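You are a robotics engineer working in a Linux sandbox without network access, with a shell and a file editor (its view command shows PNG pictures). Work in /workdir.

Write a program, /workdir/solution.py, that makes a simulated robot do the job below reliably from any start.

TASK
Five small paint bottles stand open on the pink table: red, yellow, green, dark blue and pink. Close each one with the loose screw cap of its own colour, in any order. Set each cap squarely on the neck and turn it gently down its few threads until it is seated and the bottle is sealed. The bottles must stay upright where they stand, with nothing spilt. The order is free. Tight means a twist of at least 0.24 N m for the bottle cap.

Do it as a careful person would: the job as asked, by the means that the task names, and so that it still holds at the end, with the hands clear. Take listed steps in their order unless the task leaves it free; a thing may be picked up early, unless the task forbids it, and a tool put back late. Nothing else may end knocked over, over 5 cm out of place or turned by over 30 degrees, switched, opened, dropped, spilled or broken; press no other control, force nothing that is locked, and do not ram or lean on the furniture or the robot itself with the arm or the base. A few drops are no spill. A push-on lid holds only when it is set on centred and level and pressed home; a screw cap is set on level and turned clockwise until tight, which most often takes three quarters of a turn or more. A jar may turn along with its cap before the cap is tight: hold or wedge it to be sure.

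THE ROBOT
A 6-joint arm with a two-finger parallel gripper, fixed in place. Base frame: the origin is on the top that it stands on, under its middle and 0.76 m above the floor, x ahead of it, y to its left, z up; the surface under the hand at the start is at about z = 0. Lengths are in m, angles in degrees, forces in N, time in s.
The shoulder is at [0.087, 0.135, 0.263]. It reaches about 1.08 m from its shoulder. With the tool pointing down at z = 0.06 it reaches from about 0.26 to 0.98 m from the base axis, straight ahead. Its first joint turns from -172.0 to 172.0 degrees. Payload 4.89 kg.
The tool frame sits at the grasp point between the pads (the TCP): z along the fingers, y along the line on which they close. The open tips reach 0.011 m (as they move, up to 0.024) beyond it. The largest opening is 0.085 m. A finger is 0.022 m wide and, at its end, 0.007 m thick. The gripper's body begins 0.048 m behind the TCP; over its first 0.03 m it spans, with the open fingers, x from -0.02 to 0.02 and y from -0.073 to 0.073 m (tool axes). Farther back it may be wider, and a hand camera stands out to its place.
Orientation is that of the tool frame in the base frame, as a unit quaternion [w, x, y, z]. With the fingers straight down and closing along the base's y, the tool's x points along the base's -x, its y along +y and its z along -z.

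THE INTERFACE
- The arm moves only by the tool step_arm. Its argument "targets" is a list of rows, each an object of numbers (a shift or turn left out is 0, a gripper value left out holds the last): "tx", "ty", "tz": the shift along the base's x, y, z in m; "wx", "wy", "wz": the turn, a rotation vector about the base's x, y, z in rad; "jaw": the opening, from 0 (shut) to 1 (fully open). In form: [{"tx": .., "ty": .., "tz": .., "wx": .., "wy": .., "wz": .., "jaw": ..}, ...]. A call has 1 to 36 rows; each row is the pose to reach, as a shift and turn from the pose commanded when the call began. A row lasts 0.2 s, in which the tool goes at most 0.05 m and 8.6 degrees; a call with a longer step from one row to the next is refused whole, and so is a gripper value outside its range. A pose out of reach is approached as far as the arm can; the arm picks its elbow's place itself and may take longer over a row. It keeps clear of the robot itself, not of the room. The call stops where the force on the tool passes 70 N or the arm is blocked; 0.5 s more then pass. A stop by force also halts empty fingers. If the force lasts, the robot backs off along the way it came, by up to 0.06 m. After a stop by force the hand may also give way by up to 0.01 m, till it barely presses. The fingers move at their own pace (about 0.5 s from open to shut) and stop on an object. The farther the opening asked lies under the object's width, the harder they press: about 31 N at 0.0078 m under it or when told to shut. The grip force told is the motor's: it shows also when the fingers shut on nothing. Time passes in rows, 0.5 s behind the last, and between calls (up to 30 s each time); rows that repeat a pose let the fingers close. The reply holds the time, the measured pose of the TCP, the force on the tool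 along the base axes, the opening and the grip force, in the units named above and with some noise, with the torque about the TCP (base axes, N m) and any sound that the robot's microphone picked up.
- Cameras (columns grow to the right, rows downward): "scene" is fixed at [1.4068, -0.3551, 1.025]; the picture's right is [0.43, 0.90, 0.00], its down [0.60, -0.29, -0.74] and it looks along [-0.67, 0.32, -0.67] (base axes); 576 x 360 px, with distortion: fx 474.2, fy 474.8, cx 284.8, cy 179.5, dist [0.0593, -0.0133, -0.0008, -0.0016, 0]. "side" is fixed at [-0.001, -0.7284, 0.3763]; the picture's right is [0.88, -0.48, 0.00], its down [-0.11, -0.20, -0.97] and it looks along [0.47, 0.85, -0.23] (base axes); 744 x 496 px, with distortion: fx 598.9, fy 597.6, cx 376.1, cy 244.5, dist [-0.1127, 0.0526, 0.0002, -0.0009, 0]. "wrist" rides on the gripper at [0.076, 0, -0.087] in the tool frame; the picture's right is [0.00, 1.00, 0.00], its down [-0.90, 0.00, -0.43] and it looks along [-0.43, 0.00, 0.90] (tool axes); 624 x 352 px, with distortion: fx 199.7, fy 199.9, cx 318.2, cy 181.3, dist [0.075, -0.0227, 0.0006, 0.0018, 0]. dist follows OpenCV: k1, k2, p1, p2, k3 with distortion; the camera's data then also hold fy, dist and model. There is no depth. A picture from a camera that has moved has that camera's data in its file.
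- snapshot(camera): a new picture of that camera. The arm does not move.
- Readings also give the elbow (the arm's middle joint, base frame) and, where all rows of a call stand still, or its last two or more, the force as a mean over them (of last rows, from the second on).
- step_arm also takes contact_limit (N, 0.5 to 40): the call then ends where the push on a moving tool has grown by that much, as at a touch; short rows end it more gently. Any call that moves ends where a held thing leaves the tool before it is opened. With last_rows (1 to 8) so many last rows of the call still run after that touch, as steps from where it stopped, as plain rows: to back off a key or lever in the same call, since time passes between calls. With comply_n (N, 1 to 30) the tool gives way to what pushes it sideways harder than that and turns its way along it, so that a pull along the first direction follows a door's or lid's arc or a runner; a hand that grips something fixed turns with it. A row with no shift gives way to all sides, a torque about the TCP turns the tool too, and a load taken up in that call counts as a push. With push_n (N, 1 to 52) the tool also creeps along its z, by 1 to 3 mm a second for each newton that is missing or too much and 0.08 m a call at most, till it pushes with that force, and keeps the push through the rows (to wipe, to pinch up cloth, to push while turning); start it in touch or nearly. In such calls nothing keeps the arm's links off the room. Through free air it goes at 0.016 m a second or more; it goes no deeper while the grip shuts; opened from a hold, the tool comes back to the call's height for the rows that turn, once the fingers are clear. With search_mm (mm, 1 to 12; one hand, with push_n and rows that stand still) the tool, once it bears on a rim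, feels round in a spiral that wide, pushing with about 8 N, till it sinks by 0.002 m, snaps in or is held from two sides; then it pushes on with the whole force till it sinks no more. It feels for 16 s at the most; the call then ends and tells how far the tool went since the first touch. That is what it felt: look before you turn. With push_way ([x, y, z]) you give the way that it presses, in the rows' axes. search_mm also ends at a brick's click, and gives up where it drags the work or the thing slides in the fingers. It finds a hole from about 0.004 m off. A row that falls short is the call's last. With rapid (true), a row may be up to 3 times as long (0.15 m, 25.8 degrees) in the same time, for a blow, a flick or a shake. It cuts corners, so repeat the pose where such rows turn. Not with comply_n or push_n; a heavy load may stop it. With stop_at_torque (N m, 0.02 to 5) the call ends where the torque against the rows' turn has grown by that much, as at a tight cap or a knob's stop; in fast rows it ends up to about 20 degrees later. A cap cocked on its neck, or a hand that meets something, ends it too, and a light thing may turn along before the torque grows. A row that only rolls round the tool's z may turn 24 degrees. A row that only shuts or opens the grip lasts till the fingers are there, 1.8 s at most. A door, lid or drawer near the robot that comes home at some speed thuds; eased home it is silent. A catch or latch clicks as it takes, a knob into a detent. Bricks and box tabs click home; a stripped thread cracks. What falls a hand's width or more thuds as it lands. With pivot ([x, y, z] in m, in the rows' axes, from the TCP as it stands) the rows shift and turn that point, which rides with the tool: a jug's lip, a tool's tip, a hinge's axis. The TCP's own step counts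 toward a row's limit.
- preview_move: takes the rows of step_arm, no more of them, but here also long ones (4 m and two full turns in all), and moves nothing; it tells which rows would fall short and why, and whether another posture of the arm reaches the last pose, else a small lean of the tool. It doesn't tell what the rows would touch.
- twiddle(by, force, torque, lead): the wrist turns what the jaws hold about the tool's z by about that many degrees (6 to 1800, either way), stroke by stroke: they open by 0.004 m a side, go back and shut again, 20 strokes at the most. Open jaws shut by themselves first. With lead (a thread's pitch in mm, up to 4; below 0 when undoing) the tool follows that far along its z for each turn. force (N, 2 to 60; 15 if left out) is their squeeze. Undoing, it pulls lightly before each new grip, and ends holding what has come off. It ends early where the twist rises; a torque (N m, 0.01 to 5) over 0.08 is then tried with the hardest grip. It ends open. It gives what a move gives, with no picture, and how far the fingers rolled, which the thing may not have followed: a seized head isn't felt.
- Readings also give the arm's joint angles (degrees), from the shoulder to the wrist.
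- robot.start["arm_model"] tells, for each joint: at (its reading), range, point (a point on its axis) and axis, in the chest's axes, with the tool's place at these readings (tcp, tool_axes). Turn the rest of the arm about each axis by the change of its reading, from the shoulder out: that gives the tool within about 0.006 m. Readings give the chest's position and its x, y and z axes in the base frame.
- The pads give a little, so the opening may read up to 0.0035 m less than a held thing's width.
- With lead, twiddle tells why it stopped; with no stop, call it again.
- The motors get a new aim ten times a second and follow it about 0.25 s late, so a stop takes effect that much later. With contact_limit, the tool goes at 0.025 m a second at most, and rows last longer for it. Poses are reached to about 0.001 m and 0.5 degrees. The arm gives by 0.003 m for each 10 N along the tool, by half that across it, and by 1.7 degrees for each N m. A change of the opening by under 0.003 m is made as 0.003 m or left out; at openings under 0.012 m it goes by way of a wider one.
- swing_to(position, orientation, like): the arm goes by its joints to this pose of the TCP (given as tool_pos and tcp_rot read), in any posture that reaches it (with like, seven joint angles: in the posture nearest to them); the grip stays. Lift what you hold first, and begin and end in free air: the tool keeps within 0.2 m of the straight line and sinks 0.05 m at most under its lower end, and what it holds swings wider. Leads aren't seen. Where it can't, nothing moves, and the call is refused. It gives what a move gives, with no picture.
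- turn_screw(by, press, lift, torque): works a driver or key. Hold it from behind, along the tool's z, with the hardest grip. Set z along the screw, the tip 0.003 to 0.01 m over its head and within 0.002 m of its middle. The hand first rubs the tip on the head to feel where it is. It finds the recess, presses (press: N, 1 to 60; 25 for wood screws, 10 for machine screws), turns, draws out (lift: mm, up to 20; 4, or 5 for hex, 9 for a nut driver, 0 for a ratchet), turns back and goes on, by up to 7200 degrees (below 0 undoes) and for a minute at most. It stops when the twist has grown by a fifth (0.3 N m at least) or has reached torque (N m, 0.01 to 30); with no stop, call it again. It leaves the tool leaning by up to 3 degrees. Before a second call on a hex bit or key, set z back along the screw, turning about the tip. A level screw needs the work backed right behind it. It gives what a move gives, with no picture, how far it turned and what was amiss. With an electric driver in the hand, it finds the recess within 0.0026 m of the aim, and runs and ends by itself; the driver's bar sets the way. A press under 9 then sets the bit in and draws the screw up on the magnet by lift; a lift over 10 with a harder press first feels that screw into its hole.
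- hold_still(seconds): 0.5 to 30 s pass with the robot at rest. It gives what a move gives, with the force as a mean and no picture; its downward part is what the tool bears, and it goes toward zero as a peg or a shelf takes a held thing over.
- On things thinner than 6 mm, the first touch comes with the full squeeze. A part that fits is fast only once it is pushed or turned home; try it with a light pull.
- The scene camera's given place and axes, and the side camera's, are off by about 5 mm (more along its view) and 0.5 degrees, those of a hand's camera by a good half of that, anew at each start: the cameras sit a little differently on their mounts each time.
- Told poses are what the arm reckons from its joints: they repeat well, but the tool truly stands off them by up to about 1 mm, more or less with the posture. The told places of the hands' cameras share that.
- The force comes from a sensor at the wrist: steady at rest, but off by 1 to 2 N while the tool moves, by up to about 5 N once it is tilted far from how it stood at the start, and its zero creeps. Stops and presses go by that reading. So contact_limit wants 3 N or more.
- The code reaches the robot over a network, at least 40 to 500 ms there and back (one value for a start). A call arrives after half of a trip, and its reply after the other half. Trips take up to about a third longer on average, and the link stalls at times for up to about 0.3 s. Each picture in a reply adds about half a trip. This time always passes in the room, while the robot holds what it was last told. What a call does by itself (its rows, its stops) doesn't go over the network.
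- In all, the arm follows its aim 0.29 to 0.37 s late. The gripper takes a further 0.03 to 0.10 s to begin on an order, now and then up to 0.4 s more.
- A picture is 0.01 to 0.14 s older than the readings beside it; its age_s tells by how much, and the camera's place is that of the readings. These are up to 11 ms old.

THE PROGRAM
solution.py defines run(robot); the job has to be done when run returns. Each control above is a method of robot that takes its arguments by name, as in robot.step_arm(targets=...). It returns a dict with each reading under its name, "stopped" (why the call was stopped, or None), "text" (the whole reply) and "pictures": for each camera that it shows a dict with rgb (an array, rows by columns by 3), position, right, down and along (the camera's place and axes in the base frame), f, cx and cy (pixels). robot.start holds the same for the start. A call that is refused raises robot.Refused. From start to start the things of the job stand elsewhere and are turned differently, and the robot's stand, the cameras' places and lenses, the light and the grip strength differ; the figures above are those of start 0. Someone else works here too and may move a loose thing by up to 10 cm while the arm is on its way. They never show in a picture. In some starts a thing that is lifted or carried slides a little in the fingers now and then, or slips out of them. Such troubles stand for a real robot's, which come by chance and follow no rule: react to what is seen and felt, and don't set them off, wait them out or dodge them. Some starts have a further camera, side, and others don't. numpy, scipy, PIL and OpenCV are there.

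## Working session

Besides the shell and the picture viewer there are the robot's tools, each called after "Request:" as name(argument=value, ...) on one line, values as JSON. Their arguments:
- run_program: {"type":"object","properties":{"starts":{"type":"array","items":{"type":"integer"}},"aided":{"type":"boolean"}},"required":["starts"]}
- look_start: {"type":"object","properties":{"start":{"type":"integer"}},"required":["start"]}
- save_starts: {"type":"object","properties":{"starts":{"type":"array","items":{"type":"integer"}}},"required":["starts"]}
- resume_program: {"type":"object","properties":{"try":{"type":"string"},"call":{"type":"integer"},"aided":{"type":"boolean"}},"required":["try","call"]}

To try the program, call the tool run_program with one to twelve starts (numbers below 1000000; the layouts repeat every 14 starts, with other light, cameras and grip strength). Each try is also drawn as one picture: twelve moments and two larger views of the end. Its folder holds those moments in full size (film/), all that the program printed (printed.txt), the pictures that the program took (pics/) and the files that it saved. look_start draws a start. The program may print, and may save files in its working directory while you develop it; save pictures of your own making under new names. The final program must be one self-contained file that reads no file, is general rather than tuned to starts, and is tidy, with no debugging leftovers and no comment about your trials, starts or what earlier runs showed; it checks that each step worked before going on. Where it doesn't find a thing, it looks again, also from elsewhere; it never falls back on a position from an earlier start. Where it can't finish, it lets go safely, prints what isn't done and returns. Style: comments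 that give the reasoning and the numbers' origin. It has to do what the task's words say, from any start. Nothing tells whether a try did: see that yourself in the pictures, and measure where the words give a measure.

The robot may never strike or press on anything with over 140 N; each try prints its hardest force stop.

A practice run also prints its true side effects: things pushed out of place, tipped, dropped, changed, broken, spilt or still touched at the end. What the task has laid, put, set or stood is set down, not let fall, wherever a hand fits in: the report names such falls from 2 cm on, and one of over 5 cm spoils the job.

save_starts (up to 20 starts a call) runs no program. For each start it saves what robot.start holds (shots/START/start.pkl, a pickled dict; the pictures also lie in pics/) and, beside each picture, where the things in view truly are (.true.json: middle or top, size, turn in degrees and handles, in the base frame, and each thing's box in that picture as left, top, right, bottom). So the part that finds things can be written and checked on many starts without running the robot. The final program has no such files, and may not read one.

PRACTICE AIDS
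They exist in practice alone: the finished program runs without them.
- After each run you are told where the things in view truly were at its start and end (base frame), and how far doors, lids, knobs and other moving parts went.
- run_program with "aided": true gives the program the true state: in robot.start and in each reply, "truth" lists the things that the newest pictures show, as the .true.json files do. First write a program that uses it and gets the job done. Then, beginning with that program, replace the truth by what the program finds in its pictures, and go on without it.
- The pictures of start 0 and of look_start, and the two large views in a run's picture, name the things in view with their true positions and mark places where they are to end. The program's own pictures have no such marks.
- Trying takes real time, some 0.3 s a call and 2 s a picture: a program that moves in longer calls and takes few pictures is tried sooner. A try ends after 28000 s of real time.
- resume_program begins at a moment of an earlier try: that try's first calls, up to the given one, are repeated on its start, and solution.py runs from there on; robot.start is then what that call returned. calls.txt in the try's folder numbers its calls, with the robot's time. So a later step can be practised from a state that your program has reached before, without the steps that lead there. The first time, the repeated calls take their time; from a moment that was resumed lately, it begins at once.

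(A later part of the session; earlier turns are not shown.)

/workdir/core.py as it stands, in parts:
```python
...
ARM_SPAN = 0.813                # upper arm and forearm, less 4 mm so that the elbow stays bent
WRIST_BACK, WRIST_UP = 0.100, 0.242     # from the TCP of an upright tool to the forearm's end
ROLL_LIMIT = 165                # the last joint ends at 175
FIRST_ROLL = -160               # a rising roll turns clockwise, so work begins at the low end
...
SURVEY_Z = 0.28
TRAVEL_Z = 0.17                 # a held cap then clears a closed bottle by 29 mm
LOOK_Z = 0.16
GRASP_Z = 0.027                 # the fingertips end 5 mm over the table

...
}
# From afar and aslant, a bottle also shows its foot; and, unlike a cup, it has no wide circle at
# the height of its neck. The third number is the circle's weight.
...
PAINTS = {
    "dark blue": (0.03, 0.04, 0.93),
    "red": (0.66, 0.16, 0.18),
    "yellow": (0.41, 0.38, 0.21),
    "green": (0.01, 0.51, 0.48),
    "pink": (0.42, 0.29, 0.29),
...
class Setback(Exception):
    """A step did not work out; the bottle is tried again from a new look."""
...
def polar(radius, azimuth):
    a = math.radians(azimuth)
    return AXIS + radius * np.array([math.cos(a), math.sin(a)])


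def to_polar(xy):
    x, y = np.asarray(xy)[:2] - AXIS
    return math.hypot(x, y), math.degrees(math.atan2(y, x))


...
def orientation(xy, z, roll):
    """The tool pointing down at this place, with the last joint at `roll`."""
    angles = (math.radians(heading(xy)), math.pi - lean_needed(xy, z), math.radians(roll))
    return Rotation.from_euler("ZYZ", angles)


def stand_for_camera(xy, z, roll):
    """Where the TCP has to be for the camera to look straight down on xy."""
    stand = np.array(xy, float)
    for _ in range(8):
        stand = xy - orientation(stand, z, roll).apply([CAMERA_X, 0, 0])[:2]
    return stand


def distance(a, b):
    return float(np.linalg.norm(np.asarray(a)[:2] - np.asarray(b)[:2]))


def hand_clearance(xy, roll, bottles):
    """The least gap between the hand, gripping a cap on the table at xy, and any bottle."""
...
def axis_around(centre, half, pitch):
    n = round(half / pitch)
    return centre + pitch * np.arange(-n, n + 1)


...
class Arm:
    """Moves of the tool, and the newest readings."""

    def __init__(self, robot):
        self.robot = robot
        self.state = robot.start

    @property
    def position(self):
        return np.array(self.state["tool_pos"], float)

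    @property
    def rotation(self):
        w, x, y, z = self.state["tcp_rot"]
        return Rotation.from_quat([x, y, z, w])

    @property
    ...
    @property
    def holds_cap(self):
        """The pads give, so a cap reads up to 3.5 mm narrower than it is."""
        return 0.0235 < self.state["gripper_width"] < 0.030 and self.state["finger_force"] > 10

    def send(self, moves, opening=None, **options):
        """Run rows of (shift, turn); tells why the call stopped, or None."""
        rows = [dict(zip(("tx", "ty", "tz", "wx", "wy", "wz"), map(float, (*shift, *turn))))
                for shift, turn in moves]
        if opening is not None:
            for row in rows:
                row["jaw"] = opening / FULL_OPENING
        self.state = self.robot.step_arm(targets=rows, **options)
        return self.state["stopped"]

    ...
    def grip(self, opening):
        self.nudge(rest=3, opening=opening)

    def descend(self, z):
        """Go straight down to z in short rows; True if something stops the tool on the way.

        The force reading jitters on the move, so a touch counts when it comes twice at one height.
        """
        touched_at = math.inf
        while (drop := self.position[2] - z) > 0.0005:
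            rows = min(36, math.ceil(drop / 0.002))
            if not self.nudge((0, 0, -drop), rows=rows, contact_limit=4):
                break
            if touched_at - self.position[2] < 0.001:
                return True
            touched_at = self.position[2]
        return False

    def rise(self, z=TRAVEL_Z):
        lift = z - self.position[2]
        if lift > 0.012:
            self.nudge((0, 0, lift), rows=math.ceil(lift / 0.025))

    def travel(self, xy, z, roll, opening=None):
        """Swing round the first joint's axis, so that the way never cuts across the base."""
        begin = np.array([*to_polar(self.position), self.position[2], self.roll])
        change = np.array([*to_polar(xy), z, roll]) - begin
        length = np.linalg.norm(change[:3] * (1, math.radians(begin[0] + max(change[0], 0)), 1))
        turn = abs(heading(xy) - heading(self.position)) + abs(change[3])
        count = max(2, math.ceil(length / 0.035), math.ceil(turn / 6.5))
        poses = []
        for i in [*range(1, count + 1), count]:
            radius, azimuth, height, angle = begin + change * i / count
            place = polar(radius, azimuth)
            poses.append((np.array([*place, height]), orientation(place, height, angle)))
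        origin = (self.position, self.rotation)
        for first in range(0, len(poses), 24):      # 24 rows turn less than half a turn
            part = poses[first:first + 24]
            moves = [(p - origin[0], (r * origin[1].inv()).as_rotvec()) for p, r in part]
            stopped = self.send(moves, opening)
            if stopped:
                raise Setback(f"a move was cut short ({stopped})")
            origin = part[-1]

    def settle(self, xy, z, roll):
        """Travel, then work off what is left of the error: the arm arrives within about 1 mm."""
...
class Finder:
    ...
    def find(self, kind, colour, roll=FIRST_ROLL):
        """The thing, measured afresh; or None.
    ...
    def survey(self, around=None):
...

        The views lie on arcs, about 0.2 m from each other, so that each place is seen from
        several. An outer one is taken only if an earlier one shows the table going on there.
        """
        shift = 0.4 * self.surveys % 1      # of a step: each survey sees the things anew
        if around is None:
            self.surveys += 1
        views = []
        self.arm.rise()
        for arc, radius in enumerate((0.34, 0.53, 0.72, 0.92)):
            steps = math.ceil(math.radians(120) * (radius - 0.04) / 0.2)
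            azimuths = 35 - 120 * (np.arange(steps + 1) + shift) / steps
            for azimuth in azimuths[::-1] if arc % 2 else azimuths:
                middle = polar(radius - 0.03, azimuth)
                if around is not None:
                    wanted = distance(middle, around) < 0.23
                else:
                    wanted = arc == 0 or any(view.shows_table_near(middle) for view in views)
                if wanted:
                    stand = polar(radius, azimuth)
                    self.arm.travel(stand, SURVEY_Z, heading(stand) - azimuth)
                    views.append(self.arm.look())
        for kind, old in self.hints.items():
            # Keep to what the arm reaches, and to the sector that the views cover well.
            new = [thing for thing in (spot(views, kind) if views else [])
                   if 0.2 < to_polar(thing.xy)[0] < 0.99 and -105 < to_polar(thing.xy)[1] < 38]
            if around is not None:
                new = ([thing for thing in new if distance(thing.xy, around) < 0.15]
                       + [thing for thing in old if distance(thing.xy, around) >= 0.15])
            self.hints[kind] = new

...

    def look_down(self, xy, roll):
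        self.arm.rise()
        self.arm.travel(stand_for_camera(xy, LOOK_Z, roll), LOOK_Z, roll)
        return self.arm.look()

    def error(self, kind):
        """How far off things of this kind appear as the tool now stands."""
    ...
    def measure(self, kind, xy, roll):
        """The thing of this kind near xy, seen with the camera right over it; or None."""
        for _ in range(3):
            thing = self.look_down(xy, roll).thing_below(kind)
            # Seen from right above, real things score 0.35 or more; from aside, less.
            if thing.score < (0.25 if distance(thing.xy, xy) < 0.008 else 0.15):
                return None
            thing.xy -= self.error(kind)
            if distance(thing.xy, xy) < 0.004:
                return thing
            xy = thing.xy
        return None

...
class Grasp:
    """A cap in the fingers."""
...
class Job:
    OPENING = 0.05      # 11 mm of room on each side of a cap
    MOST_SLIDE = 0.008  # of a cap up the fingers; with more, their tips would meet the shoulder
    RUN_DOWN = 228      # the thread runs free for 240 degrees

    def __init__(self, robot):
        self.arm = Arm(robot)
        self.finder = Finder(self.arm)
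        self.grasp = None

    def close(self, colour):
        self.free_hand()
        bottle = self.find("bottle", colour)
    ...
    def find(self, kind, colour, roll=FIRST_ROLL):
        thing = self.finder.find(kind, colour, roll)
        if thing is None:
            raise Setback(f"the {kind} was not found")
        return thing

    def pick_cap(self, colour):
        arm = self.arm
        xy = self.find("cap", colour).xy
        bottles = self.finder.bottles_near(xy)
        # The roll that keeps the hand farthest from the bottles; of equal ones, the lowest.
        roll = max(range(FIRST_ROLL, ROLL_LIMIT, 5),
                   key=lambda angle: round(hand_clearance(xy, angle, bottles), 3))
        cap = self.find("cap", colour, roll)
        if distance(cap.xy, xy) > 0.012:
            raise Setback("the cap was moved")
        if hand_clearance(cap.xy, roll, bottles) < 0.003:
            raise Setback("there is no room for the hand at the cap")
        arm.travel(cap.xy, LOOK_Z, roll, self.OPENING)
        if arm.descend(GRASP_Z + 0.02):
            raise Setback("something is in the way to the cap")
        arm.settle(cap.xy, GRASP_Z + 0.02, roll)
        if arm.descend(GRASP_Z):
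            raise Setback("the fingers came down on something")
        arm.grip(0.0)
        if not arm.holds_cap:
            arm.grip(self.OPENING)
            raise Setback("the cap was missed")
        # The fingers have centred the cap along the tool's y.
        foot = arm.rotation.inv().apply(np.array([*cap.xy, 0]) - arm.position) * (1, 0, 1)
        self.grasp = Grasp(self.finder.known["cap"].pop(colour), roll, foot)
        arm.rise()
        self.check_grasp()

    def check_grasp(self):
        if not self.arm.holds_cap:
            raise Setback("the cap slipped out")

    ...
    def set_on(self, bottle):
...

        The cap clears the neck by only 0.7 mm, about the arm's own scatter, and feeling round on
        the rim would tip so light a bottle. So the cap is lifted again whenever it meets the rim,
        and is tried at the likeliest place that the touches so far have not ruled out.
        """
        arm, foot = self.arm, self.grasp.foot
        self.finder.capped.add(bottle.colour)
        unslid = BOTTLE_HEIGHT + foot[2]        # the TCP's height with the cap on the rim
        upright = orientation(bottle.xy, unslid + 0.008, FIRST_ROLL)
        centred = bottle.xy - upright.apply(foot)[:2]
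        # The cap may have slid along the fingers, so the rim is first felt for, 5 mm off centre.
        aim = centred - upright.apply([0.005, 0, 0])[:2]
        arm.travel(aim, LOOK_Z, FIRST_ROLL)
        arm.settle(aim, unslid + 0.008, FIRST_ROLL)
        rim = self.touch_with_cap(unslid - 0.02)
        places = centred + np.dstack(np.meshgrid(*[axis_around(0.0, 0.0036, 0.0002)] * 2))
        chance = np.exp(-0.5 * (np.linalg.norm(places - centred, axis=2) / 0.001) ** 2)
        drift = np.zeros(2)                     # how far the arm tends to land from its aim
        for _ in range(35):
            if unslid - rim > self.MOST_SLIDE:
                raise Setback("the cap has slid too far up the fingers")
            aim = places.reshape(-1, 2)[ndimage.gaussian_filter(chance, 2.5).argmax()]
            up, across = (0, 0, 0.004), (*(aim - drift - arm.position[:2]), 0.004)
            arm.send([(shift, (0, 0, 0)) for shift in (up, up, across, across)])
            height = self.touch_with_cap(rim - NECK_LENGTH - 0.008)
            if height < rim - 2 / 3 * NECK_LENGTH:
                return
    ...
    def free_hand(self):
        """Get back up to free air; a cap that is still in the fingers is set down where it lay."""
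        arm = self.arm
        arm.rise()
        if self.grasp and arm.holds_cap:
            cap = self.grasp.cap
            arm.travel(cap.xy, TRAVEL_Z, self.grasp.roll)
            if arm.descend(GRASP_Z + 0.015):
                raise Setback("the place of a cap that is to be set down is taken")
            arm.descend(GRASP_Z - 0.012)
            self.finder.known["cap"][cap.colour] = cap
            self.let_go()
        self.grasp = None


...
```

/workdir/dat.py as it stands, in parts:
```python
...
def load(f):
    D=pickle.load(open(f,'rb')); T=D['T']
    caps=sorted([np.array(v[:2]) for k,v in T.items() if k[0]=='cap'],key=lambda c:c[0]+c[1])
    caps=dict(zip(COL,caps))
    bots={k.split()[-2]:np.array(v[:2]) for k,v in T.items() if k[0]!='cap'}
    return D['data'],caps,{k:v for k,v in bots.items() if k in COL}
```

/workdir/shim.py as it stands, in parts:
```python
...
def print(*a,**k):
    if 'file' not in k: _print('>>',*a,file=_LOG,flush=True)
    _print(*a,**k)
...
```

```bash
cd /workdir && cat > /tmp/moved.py <<'E'
import pickle,glob,sys,numpy as np,os
for d in sorted(glob.glob('/workdir/runs/0[01]*')):
    f=d+'/pics.pkl'
    if not os.path.exists(f): continue
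    try: P=pickle.load(open(f,'rb'))
    except Exception as e: print(d,e); continue
    seen={}; caps=[]; out=[]
    for p in P:
        if not isinstance(p,dict) or not p.get('truth'): continue
        for t in p['truth']:
            if 'centre' not in t: continue
            c=np.array(t['centre'])
            if t['name'].startswith('bottle of'):
                if t['name'] in seen and np.linalg.norm(seen[t['name']]-c)>0.012: out.append((p.get('n'),t['name'],seen[t['name']],c))
                seen[t['name']]=c
            elif t['name']=='bottle cap' and c[2]<0.02:
                if not any(np.linalg.norm(c-q)<0.008 for q,_ in caps): caps.append((c,p.get('n')))
    print(os.path.basename(d),len(caps),[n for _,n in caps],out)
E
python3 /tmp/moved.py
```

```text
010_start41 5 [8, 14, 16, 18, 28] []
010_start42 5 [4, 4, 6, 18, 20] []
010_start43 5 [4, 6, 8, 18, 20] []
010_start44 5 [8, 14, 16, 18, 28] []
010_start45 5 [4, 6, 8, 18, 20] []
010_start46 5 [6, 8, 16, 18, 20] []
010_start47 5 [4, 6, 8, 18, 20] []
010_start48 5 [4, 6, 6, 18, 20] []
010_start49 5 [4, 6, 6, 18, 20] []
010_start50 5 [4, 6, 6, 18, 20] []
010_start51 5 [4, 6, 8, 18, 20] []
010_start52 5 [5, 7, 9, 19, 21] []
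011_start42 5 [4, 4, 6, 18, 20] []
012_start42 0 [] []
013_start42 0 [] []
014_start42 0 [] []
015_start41 5 [8, 14, 16, 18, 28] []
015_start42 5 [4, 4, 6, 18, 20] []
015_start44 5 [8, 14, 16, 18, 28] []
015_start53 5 [4, 4, 6, 18, 20] [(316, 'bottle of pink watercolour', array([0.601, 0.138, 0.055]), array([0.833, 0.087, 0.055]))]
016_start44 5 [8, 14, 16, 18, 28] []
016_start53 5 [4, 4, 6, 18, 20] []
016_start54 5 [4, 4, 6, 18, 20] []
018_start55 6 [8, 14, 16, 18, 28, 263] []
018_start56 5 [4, 4, 6, 18, 20] []
018_start57 5 [4, 6, 6, 18, 20] []
018_start58 5 [8, 14, 16, 18, 28] []
018_start59 5 [4, 6, 8, 18, 20] []
018_start60 5 [6, 8, 16, 18, 20] []
018_start61 5 [4, 6, 8, 18, 20] []
018_start62 5 [4, 6, 8, 18, 20] []
018_start63 5 [4, 6, 6, 18, 20] []
018_start64 5 [4, 6, 6, 18, 20] []
018_start65 5 [4, 6, 8, 18, 20] []
018_start66 5 [4, 6, 6, 18, 20] []
```

```bash
cd /workdir && cp core.py core_018.py && cat > /tmp/ed.py <<'E'
s=open('/workdir/core.py').read()
def rep(a,b,cnt=1):
    global s
    assert s.count(a)==cnt,(s.count(a),a); s=s.replace(a,b)
def between(a,b,new):
    global s
    i=s.index(a); j=s.index(b,i); s=s[:i]+new+s[j:]
rep('''GRASP_Z = 0.027                 # the fingertips end 5 mm over the table''',
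    '''GRASP_Z = 0.025                 # the fingertips end 3 mm over the table''')
rep('''TRAVEL_Z = 0.17                 # a held cap then clears a closed bottle by 29 mm''',
    '''TRAVEL_Z = 0.17                 # a held cap then clears a closed bottle by 30 mm''')
between('''    @property
    def holds_cap(self):''','''    def send(self''','')
rep('''    def descend(self, z):''','''    def holds_cap(self):
        """The pads give, so a cap reads up to 3.5 mm narrower than it is. A grip that has gone
        slack is renewed first: only then does the opening tell whether the cap is still there."""
        if self.state["finger_force"] < 10:
            self.grip(0.0)
        return 0.0235 < self.state["gripper_width"] < 0.030

    def descend(self, z):''')
rep('if not arm.holds_cap:','if not arm.holds_cap():')
rep('if not self.arm.holds_cap:','if not self.arm.holds_cap():')
rep('if self.grasp and arm.holds_cap:','if self.grasp and arm.holds_cap():')
between('''        length = np.linalg.norm(change[:3]''','''        for first in range(0, len(poses), 24)''','''        origin = last = (self.position, self.rotation)
        poses = []
        for part in np.linspace(0, 1, 400):
            radius, azimuth, height, angle = begin + change * part
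            place = polar(radius, azimuth)
            pose = (np.array([*place, height]), orientation(place, height, angle))
            # A row may go 0.05 m and 8.6 degrees; these are some two thirds of that.
            if (np.linalg.norm(pose[0] - last[0]) > 0.033
                    or (pose[1] * last[1].inv()).magnitude() > math.radians(5.7)):
                poses.append(last := pose)
        poses += [pose, pose]
''')
rep('''        for first in range(0, len(poses), 24):      # 24 rows turn less than half a turn
            part = poses[first:first + 24]
            moves = [(p - origin[0], (r * origin[1].inv()).as_rotvec()) for p, r in part]''',
'''        for first in range(0, len(poses), 22):      # 22 rows turn less than half a turn
            leg = poses[first:first + 22]
            moves = [(p - origin[0], (r * origin[1].inv()).as_rotvec()) for p, r in leg]''')
rep('''            origin = part[-1]''','''            origin = leg[-1]''')
rep('''if 0.2 < to_polar(thing.xy)[0] < 0.99''','''if 0.22 < to_polar(thing.xy)[0] < 0.99''')
rep('''            # Seen from right above, real things score 0.35 or more; from aside, less.
            if thing.score < (0.25 if distance(thing.xy, xy) < 0.008 else 0.15):
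                return None''','''            if thing.score < LEAST_SCORE[kind] * (1 if distance(thing.xy, xy) < 0.008 else 0.6):
                return None''')
rep('''# From afar and aslant, a bottle''','''# From right above, a cap's circle scores about 0.7 and a clear bottle's 0.45; from aside, less.
LEAST_SCORE = {"cap": 0.42, "bottle": 0.25}
# From afar and aslant, a bottle''')
rep('''    MOST_SLIDE = 0.008  #''','''    MOST_SLIDE = 0.007  #''')
rep('''        self.grasp = None

    def close(self''','''        self.grasp = None
        self.failed_rolls = {colour: [] for colour in PAINTS}

    def close(self''')
between('''        # The roll that keeps the hand farthest''','''        cap = self.find("cap", colour, roll)''','''        failed = self.failed_rolls[colour]

        def merit(angle):
            """Room for the hand. It counts less where the fingers have met something before."""
            untried = all(abs((angle - other + 90) % 180 - 90) > 40 for other in failed)
            return round(hand_clearance(xy, angle, bottles), 3) * (1 if untried else 0.3)

        roll = max(range(FIRST_ROLL, ROLL_LIMIT, 5), key=merit)
''')
between('''        arm.travel(cap.xy, LOOK_Z, roll, self.OPENING)''','''        arm.rise()
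        self.check_grasp()''','''        del self.finder.known["cap"][colour]    # taken or missed, it has to be found anew
        failed.append(roll)
        arm.travel(cap.xy, LOOK_Z, roll, self.OPENING)
        if arm.descend(GRASP_Z + 0.02):
            raise Setback("something is in the way to the cap")
        arm.settle(cap.xy, GRASP_Z + 0.02, roll)
        if arm.descend(GRASP_Z):
            raise Setback("the fingers came down on something")
        arm.grip(0.0)
        if not arm.holds_cap():
            arm.grip(self.OPENING)
            raise Setback("the cap was missed")
        failed.pop()
        # The fingers have centred the cap along the tool's y.
        foot = arm.rotation.inv().apply(np.array([*cap.xy, 0]) - arm.position) * (1, 0, 1)
        self.grasp = Grasp(cap, roll, foot)
''')
rep('''        upright = orientation(bottle.xy, unslid + 0.008, FIRST_ROLL)''','''        above = unslid + 0.011
        upright = orientation(bottle.xy, above, FIRST_ROLL)''')
rep('''arm.settle(aim, unslid + 0.008, FIRST_ROLL)''','''arm.settle(aim, above, FIRST_ROLL)''')
rep('''axis_around(0.0, 0.0036, 0.0002)''','''axis_around(0.0, 0.004, 0.0002)''')
rep('''axis=2) / 0.001) ** 2)''','''axis=2) / 0.0012) ** 2)''')
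rep('''for _ in range(35):''','''for _ in range(45):''')
open('/workdir/core.py','w').write(s)
E
python3 /tmp/ed.py && sed -n '/def travel/,/def settle/p' core.py; awk 'length>100' core.py
```

```text
    def travel(self, xy, z, roll, opening=None):
        """Swing round the first joint's axis, so that the way never cuts across the base."""
        begin = np.array([*to_polar(self.position), self.position[2], self.roll])
        change = np.array([*to_polar(xy), z, roll]) - begin
        origin = last = (self.position, self.rotation)
        poses = []
        for part in np.linspace(0, 1, 400):
            radius, azimuth, height, angle = begin + change * part
            place = polar(radius, azimuth)
            pose = (np.array([*place, height]), orientation(place, height, angle))
            # A row may go 0.05 m and 8.6 degrees; these are some two thirds of that.
            if (np.linalg.norm(pose[0] - last[0]) > 0.033
                    or (pose[1] * last[1].inv()).magnitude() > math.radians(5.7)):
                poses.append(last := pose)
        poses += [pose, pose]
        for first in range(0, len(poses), 22):      # 22 rows turn less than half a turn
            leg = poses[first:first + 22]
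            moves = [(p - origin[0], (r * origin[1].inv()).as_rotvec()) for p, r in leg]
            stopped = self.send(moves, opening)
            if stopped:
                raise Setback(f"a move was cut short ({stopped})")
            origin = leg[-1]

    def settle(self, xy, z, roll):
```

```bash
cd /workdir && cat core.py > solution.py && cat >> solution.py <<'E'

def run(robot):
    arm=Arm(robot)
    for az in (0,-70):
        arm.travel(polar(0.3,az),0.17,-160)
        for z in (0.16,0.025):
            for r in (0.24,0.22,0.2,0.18,0.16,0.145):
                xy=polar(r,az); o=orientation(xy,z,-160); d=np.array([*xy,z])-arm.position; w=(o*arm.rotation.inv()).as_rotvec()
                t=robot.preview_move(targets=[dict(zip(("tx","ty","tz","wx","wy","wz"),map(float,(*d,*w))))])['text']
                print(az,z,r,t[:150].replace('\n',' '))
    for r in (0.22,0.2,0.18,0.16,0.145):
        try:
            arm.travel(polar(r,-70),0.2,-160)
            print(r,np.round(to_polar(arm.position),3),arm.position[2],arm.state['joint angles'])
        except Exception as e: print(r,e)
    arm.travel(polar(0.3,-70),0.2,-160)
E
```

```text
(no output)
```

Request:
run_program(starts=[0], aided=true)

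```text
start 0: the program ran to its end; ended at 19 s after 33 calls; force stops 0; side effects: none; picture: runs/019_start0/film.png
truly, at the start (base frame, m): bottle of green watercolour middle [0.665, -0.165, 0.055], turned -72.0 degrees; bottle of red watercolour middle [0.516, -0.028, 0.055], turned -11.0 degrees; bottle of yellow watercolour middle [0.619, -0.016, 0.055], turned 68.0 degrees; bottle of dark blue watercolour middle [0.317, -0.125, 0.055], turned -22.0 degrees; bottle of pink watercolour middle [0.868, 0.156, 0.055], turned -159.0 degrees; bottle cap middle [0.728, -0.021, 0.008], turned 45.0 degrees; bottle cap middle [0.622, -0.127, 0.008], turned 45.0 degrees; scalloped card middle [0.405, 0.111, 0.001], turned 20.0 degrees; bottle cap middle [0.834, 0.085, 0.008], turned 45.0 degrees; bottle cap middle [0.516, -0.233, 0.008], turned 45.0 degrees; green-hub syringe middle [0.725, 0.257, 0.005], turned -49.0 degrees; green-hub syringe plunger middle [0.749, 0.277, 0.006], slid to -0.0 (shut 0.0, open 0.053); yellow-hub syringe middle [0.703, 0.286, 0.005], turned -42.0 degrees; stacked paper cup middle [0.266, 0.03, 0.025], turned 169.0 degrees; stacked paper cup middle [0.265, 0.025, 0.026], turned -159.0 degrees; stacked paper cup middle [0.264, 0.02, 0.027], turned -5.0 degrees
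truly, at the end (base frame, m): bottle of green watercolour middle [0.665, -0.165, 0.055], turned -72.0 degrees; bottle of red watercolour middle [0.516, -0.028, 0.055], turned -11.0 degrees; bottle of yellow watercolour middle [0.619, -0.016, 0.055], turned 68.0 degrees; bottle of dark blue watercolour middle [0.317, -0.125, 0.055], turned -22.0 degrees; bottle of pink watercolour middle [0.868, 0.156, 0.055], turned -159.0 degrees; blue-hub syringe plunger middle [0.195, -0.253, 0.007], slid to 0.0306 (shut 0.0, open 0.053); needle guard middle [0.129, -0.272, 0.003], turned 115.0 degrees; blue-hub syringe middle [0.227, -0.199, 0.005], turned 149.0 degrees; cocktail stick middle [0.156, -0.157, 0.001], turned 145.0 degrees; cocktail stick middle [0.132, -0.142, 0.001], turned 152.0 degrees; paper towel middle [-0.028, -0.262, 0.0], its own corners [[-0.018, -0.403, 0.0], [0.113, -0.252, 0.0], [-0.038, -0.121, 0.0], [-0.169, -0.271, 0.0]], 100% lying open; bottle cap middle [0.41, -0.339, 0.008], turned 45.0 degrees; innermost cup of the lying stack middle [0.26, -0.002, 0.03], turned -13.0 degrees; stacked paper cup middle [0.261, 0.003, 0.029], turned 175.0 degrees; stacked paper cup middle [0.262, 0.009, 0.028], turned 154.0 degrees; stacked paper cup middle [0.263, 0.014, 0.027], turned -20.0 degrees
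truly, parts that move: green-hub syringe plunger slides from 0 (shut) to 53 (open) mm: -0 at the start, -0 to -0 on the way, -0 at the end; blue-hub syringe plunger slides from 0 (shut) to 53 (open) mm: 30.6 at the start, 30.6 to 30.6 on the way, 30.6 at the end
 no clear posture reaches the last pose from he
0 0.025 0.16 would fall short: row 1 (row 1: the arm would meet the robot's body; short by 0.135 m and 20.0 degrees; no clear posture reaches the last pose from he
0 0.025 0.145 would fall short: row 1 (row 1: the arm would meet the robot's body; short by 0.146 m and 29.0 degrees; no clear posture reaches the last pose from he
-70 0.16 0.24 every row is in reach
-70 0.16 0.22 every row is in reach
-70 0.16 0.2 would fall short: row 1 (row 1: the arm would meet the robot's body; short by 0.014 m and 2.0 degrees; no clear posture reaches the last pose from her
-70 0.16 0.18 would fall short: row 1 (row 1: the arm would meet the robot's body; short by 0.031 m and 6.0 degrees; no clear posture reaches the last pose from her
-70 0.16 0.16 would fall short: row 1 (row 1: the arm would meet the robot's body; short by 0.05 m and 11.0 degrees; no clear posture reaches the last pose from her
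-70 0.16 0.145 would fall short: row 1 (row 1: the arm would meet the robot's body; short by 0.065 m and 17.0 degrees; no clear posture reaches the last pose from he
-70 0.025 0.24 would fall short: row 1 (row 1: the arm would meet the robot's body; short by 0.074 m and 4.0 degrees; no clear posture reaches the last pose from her
-70 0.025 0.22 would fall short: row 1 (row 1: the arm would meet the robot's body; short by 0.098 m and 6.0 degrees; no clear posture reaches the last pose from her
-70 0.025 0.2 would fall short: row 1 (row 1: the arm would meet the robot's body; short by 0.11 m and 10.0 degrees; no clear posture reaches the last pose from her
-70 0.025 0.18 would fall short: row 1 (row 1: the arm would meet the robot's body; short by 0.119 m and 14.0 degrees; no clear posture reaches the last pose from he
-70 0.025 0.16 would fall short: row 1 (row 1: the arm would meet the robot's body; short by 0.134 m and 20.0 degrees; no clear posture reaches the last pose from he
-70 0.025 0.145 would fall short: row 1 (row 1: the arm would meet the robot's body; short by 0.146 m and 29.0 degrees; no clear posture reaches the last pose from he
0.22 [  0.22  -69.981] 0.2004 [-107.3, -44.4, 0.0, 152.9, 108.5, 90.2, -159.7]
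0.2 [  0.2   -70.083] 0.1992 [-112.5, -52.0, 0.0, 154.3, 102.3, 89.7, -160.7]
0.18 [  0.197 -70.092] 0.1991 [-113.6, -53.7, 0.0, 154.5, 100.8, 89.7, -160.4]
0.16 [  0.197 -70.101] 0.1992 [-113.5, -53.6, 0.0, 154.5, 100.9, 89.7, -160.3]
0.145 [  0.197 -70.101] 0.1992 [-113.5, -53.6, 0.0, 154.5, 100.9, 89.7, -160.3]
```

```bash
cd /workdir && cut -c1-200 runs/019_start0/printed.txt | head -14; python3 - <<'E'
import sys; sys.path.insert(0,'/workdir')
from core import *
for r in (0.22,0.24,0.26,0.28,0.29,0.3):
    xy=polar(r,-30)
    print(r,[ (roll,round(to_polar(stand_for_camera(xy,LOOK_Z,roll))[0],3)) for roll in (-160,-120,-90,-45,0,20,90,160)])
E
python3 - <<'E'
import glob,json,numpy as np,sys
sys.path.insert(0,'/workdir')
from core import *
R={'cap':set(),'bot':set()}
for f in glob.glob('/workdir/shots/*/pics/*.true.json'):
    j=json.load(open(f)); 
    L=j if isinstance(j,list) else j.get('things',j)
    for t in L:
        if t['name']=='bottle cap': R['cap'].add(round(to_polar(t['centre'])[0],3))
        elif t['name'].startswith('bottle of'): R['bot'].add(round(to_polar(t['centre'])[0],3))
for k in R: print(k,sorted(R[k])[:8],sorted(R[k])[-5:])
E
```

```text
0 0.16 0.24 every row is in reach
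0 0.16 0.22 every row is in reach
0 0.16 0.2 would fall short: row 1 (row 1: the arm would meet the robot's body; short by 0.013 m and 2.0 degrees; no clear posture reaches the last pose from her
0 0.16 0.18 would fall short: row 1 (row 1: the arm would meet the robot's body; short by 0.031 m and 6.0 degrees; no clear posture reaches the last pose from her
0 0.16 0.16 would fall short: row 1 (row 1: the arm would meet the robot's body; short by 0.05 m and 11.0 degrees; no clear posture reaches the last pose from her
0 0.16 0.145 would fall short: row 1 (row 1: the arm would meet the robot's body; short by 0.065 m and 17.0 degrees; no clear posture reaches the last pose from he
0 0.025 0.24 would fall short: row 1 (row 1: the arm would meet the robot's body; short by 0.072 m and 4.0 degrees; another posture of the arm reaches the last pos
0 0.025 0.22 would fall short: row 1 (row 1: the arm would meet the robot's body; short by 0.089 m and 6.0 degrees; another posture of the arm reaches the last pos
0 0.025 0.2 would fall short: row 1 (row 1: the arm would meet the robot's body; short by 0.105 m and 9.0 degrees; another posture of the arm reaches the last pos
0 0.025 0.18 would fall short: row 1 (row 1: the arm would meet the robot's body; short by 0.119 m and 14.0 degrees; no clear posture reaches the last pose from he
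0 0.025 0.16 would fall short: row 1 (row 1: the arm would meet the robot's body; short by 0.135 m and 20.0 degrees; no clear posture reaches the last pose from he
0 0.025 0.145 would fall short: row 1 (row 1: the arm would meet the robot's body; short by 0.146 m and 29.0 degrees; no clear posture reaches the last pose from he
-70 0.16 0.24 every row is in reach
-70 0.16 0.22 every row is in reach
0.22 [(-160, 0.18), (-120, 0.217), (-90, 0.251), (-45, 0.291), (0, 0.284), (20, 0.26), (90, 0.149), (160, 0.16)]
0.24 [(-160, 0.196), (-120, 0.234), (-90, 0.269), (-45, 0.31), (0, 0.306), (20, 0.284), (90, 0.177), (160, 0.172)]
0.26 [(-160, 0.213), (-120, 0.252), (-90, 0.287), (-45, 0.33), (0, 0.327), (20, 0.307), (90, 0.204), (160, 0.189)]
0.28 [(-160, 0.23), (-120, 0.269), (-90, 0.305), (-45, 0.349), (0, 0.349), (20, 0.33), (90, 0.229), (160, 0.207)]
0.29 [(-160, 0.239), (-120, 0.278), (-90, 0.314), (-45, 0.358), (0, 0.359), (20, 0.341), (90, 0.241), (160, 0.217)]
0.3 [(-160, 0.248), (-120, 0.287), (-90, 0.323), (-45, 0.368), (0, 0.37), (20, 0.352), (90, 0.253), (160, 0.226)]
cap [0.49, 0.5, 0.512, 0.537, 0.539, 0.548, 0.552, 0.56] [0.668, 0.674, 0.706, 0.741, 0.779]
bot [0.286, 0.29, 0.324, 0.331, 0.348, 0.349, 0.355, 0.365] [0.855, 0.857, 0.891, 0.904, 0.925]
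```

```bash
cd /workdir && cat > /tmp/ed.py <<'E'
s=open('/workdir/core.py').read()
def rep(a,b,cnt=1):
    global s
    assert s.count(a)==cnt,(s.count(a),a); s=s.replace(a,b)
rep('''WRIST_BACK, WRIST_UP =''','''NEAREST = 0.22                  # to that axis: any nearer, the folded arm meets its own body
WRIST_BACK, WRIST_UP =''')
rep('''if 0.22 < to_polar(thing.xy)[0] < 0.99 and -105 < to_polar(thing.xy)[1] < 38]''','''if NEAREST < to_polar(thing.xy)[0] < 0.99 and -105 < to_polar(thing.xy)[1] < 38]''')
rep('''    def look_down(self, xy, roll):
        self.arm.rise()
''','''    def look_down(self, xy, roll):
        # Close to the base, the camera has to ride beside the tool instead of beyond it.
        if to_polar(stand_for_camera(xy, LOOK_Z, roll))[0] < NEAREST:
            roll = -90
        self.arm.rise()
''')
open('/workdir/core.py','w').write(s)
E
python3 /tmp/ed.py; awk 'length>100' core.py; cat core.py shim.py > solution.py; python3 -c "import ast;ast.parse(open('solution.py').read())"
```

```text
(no output)
```

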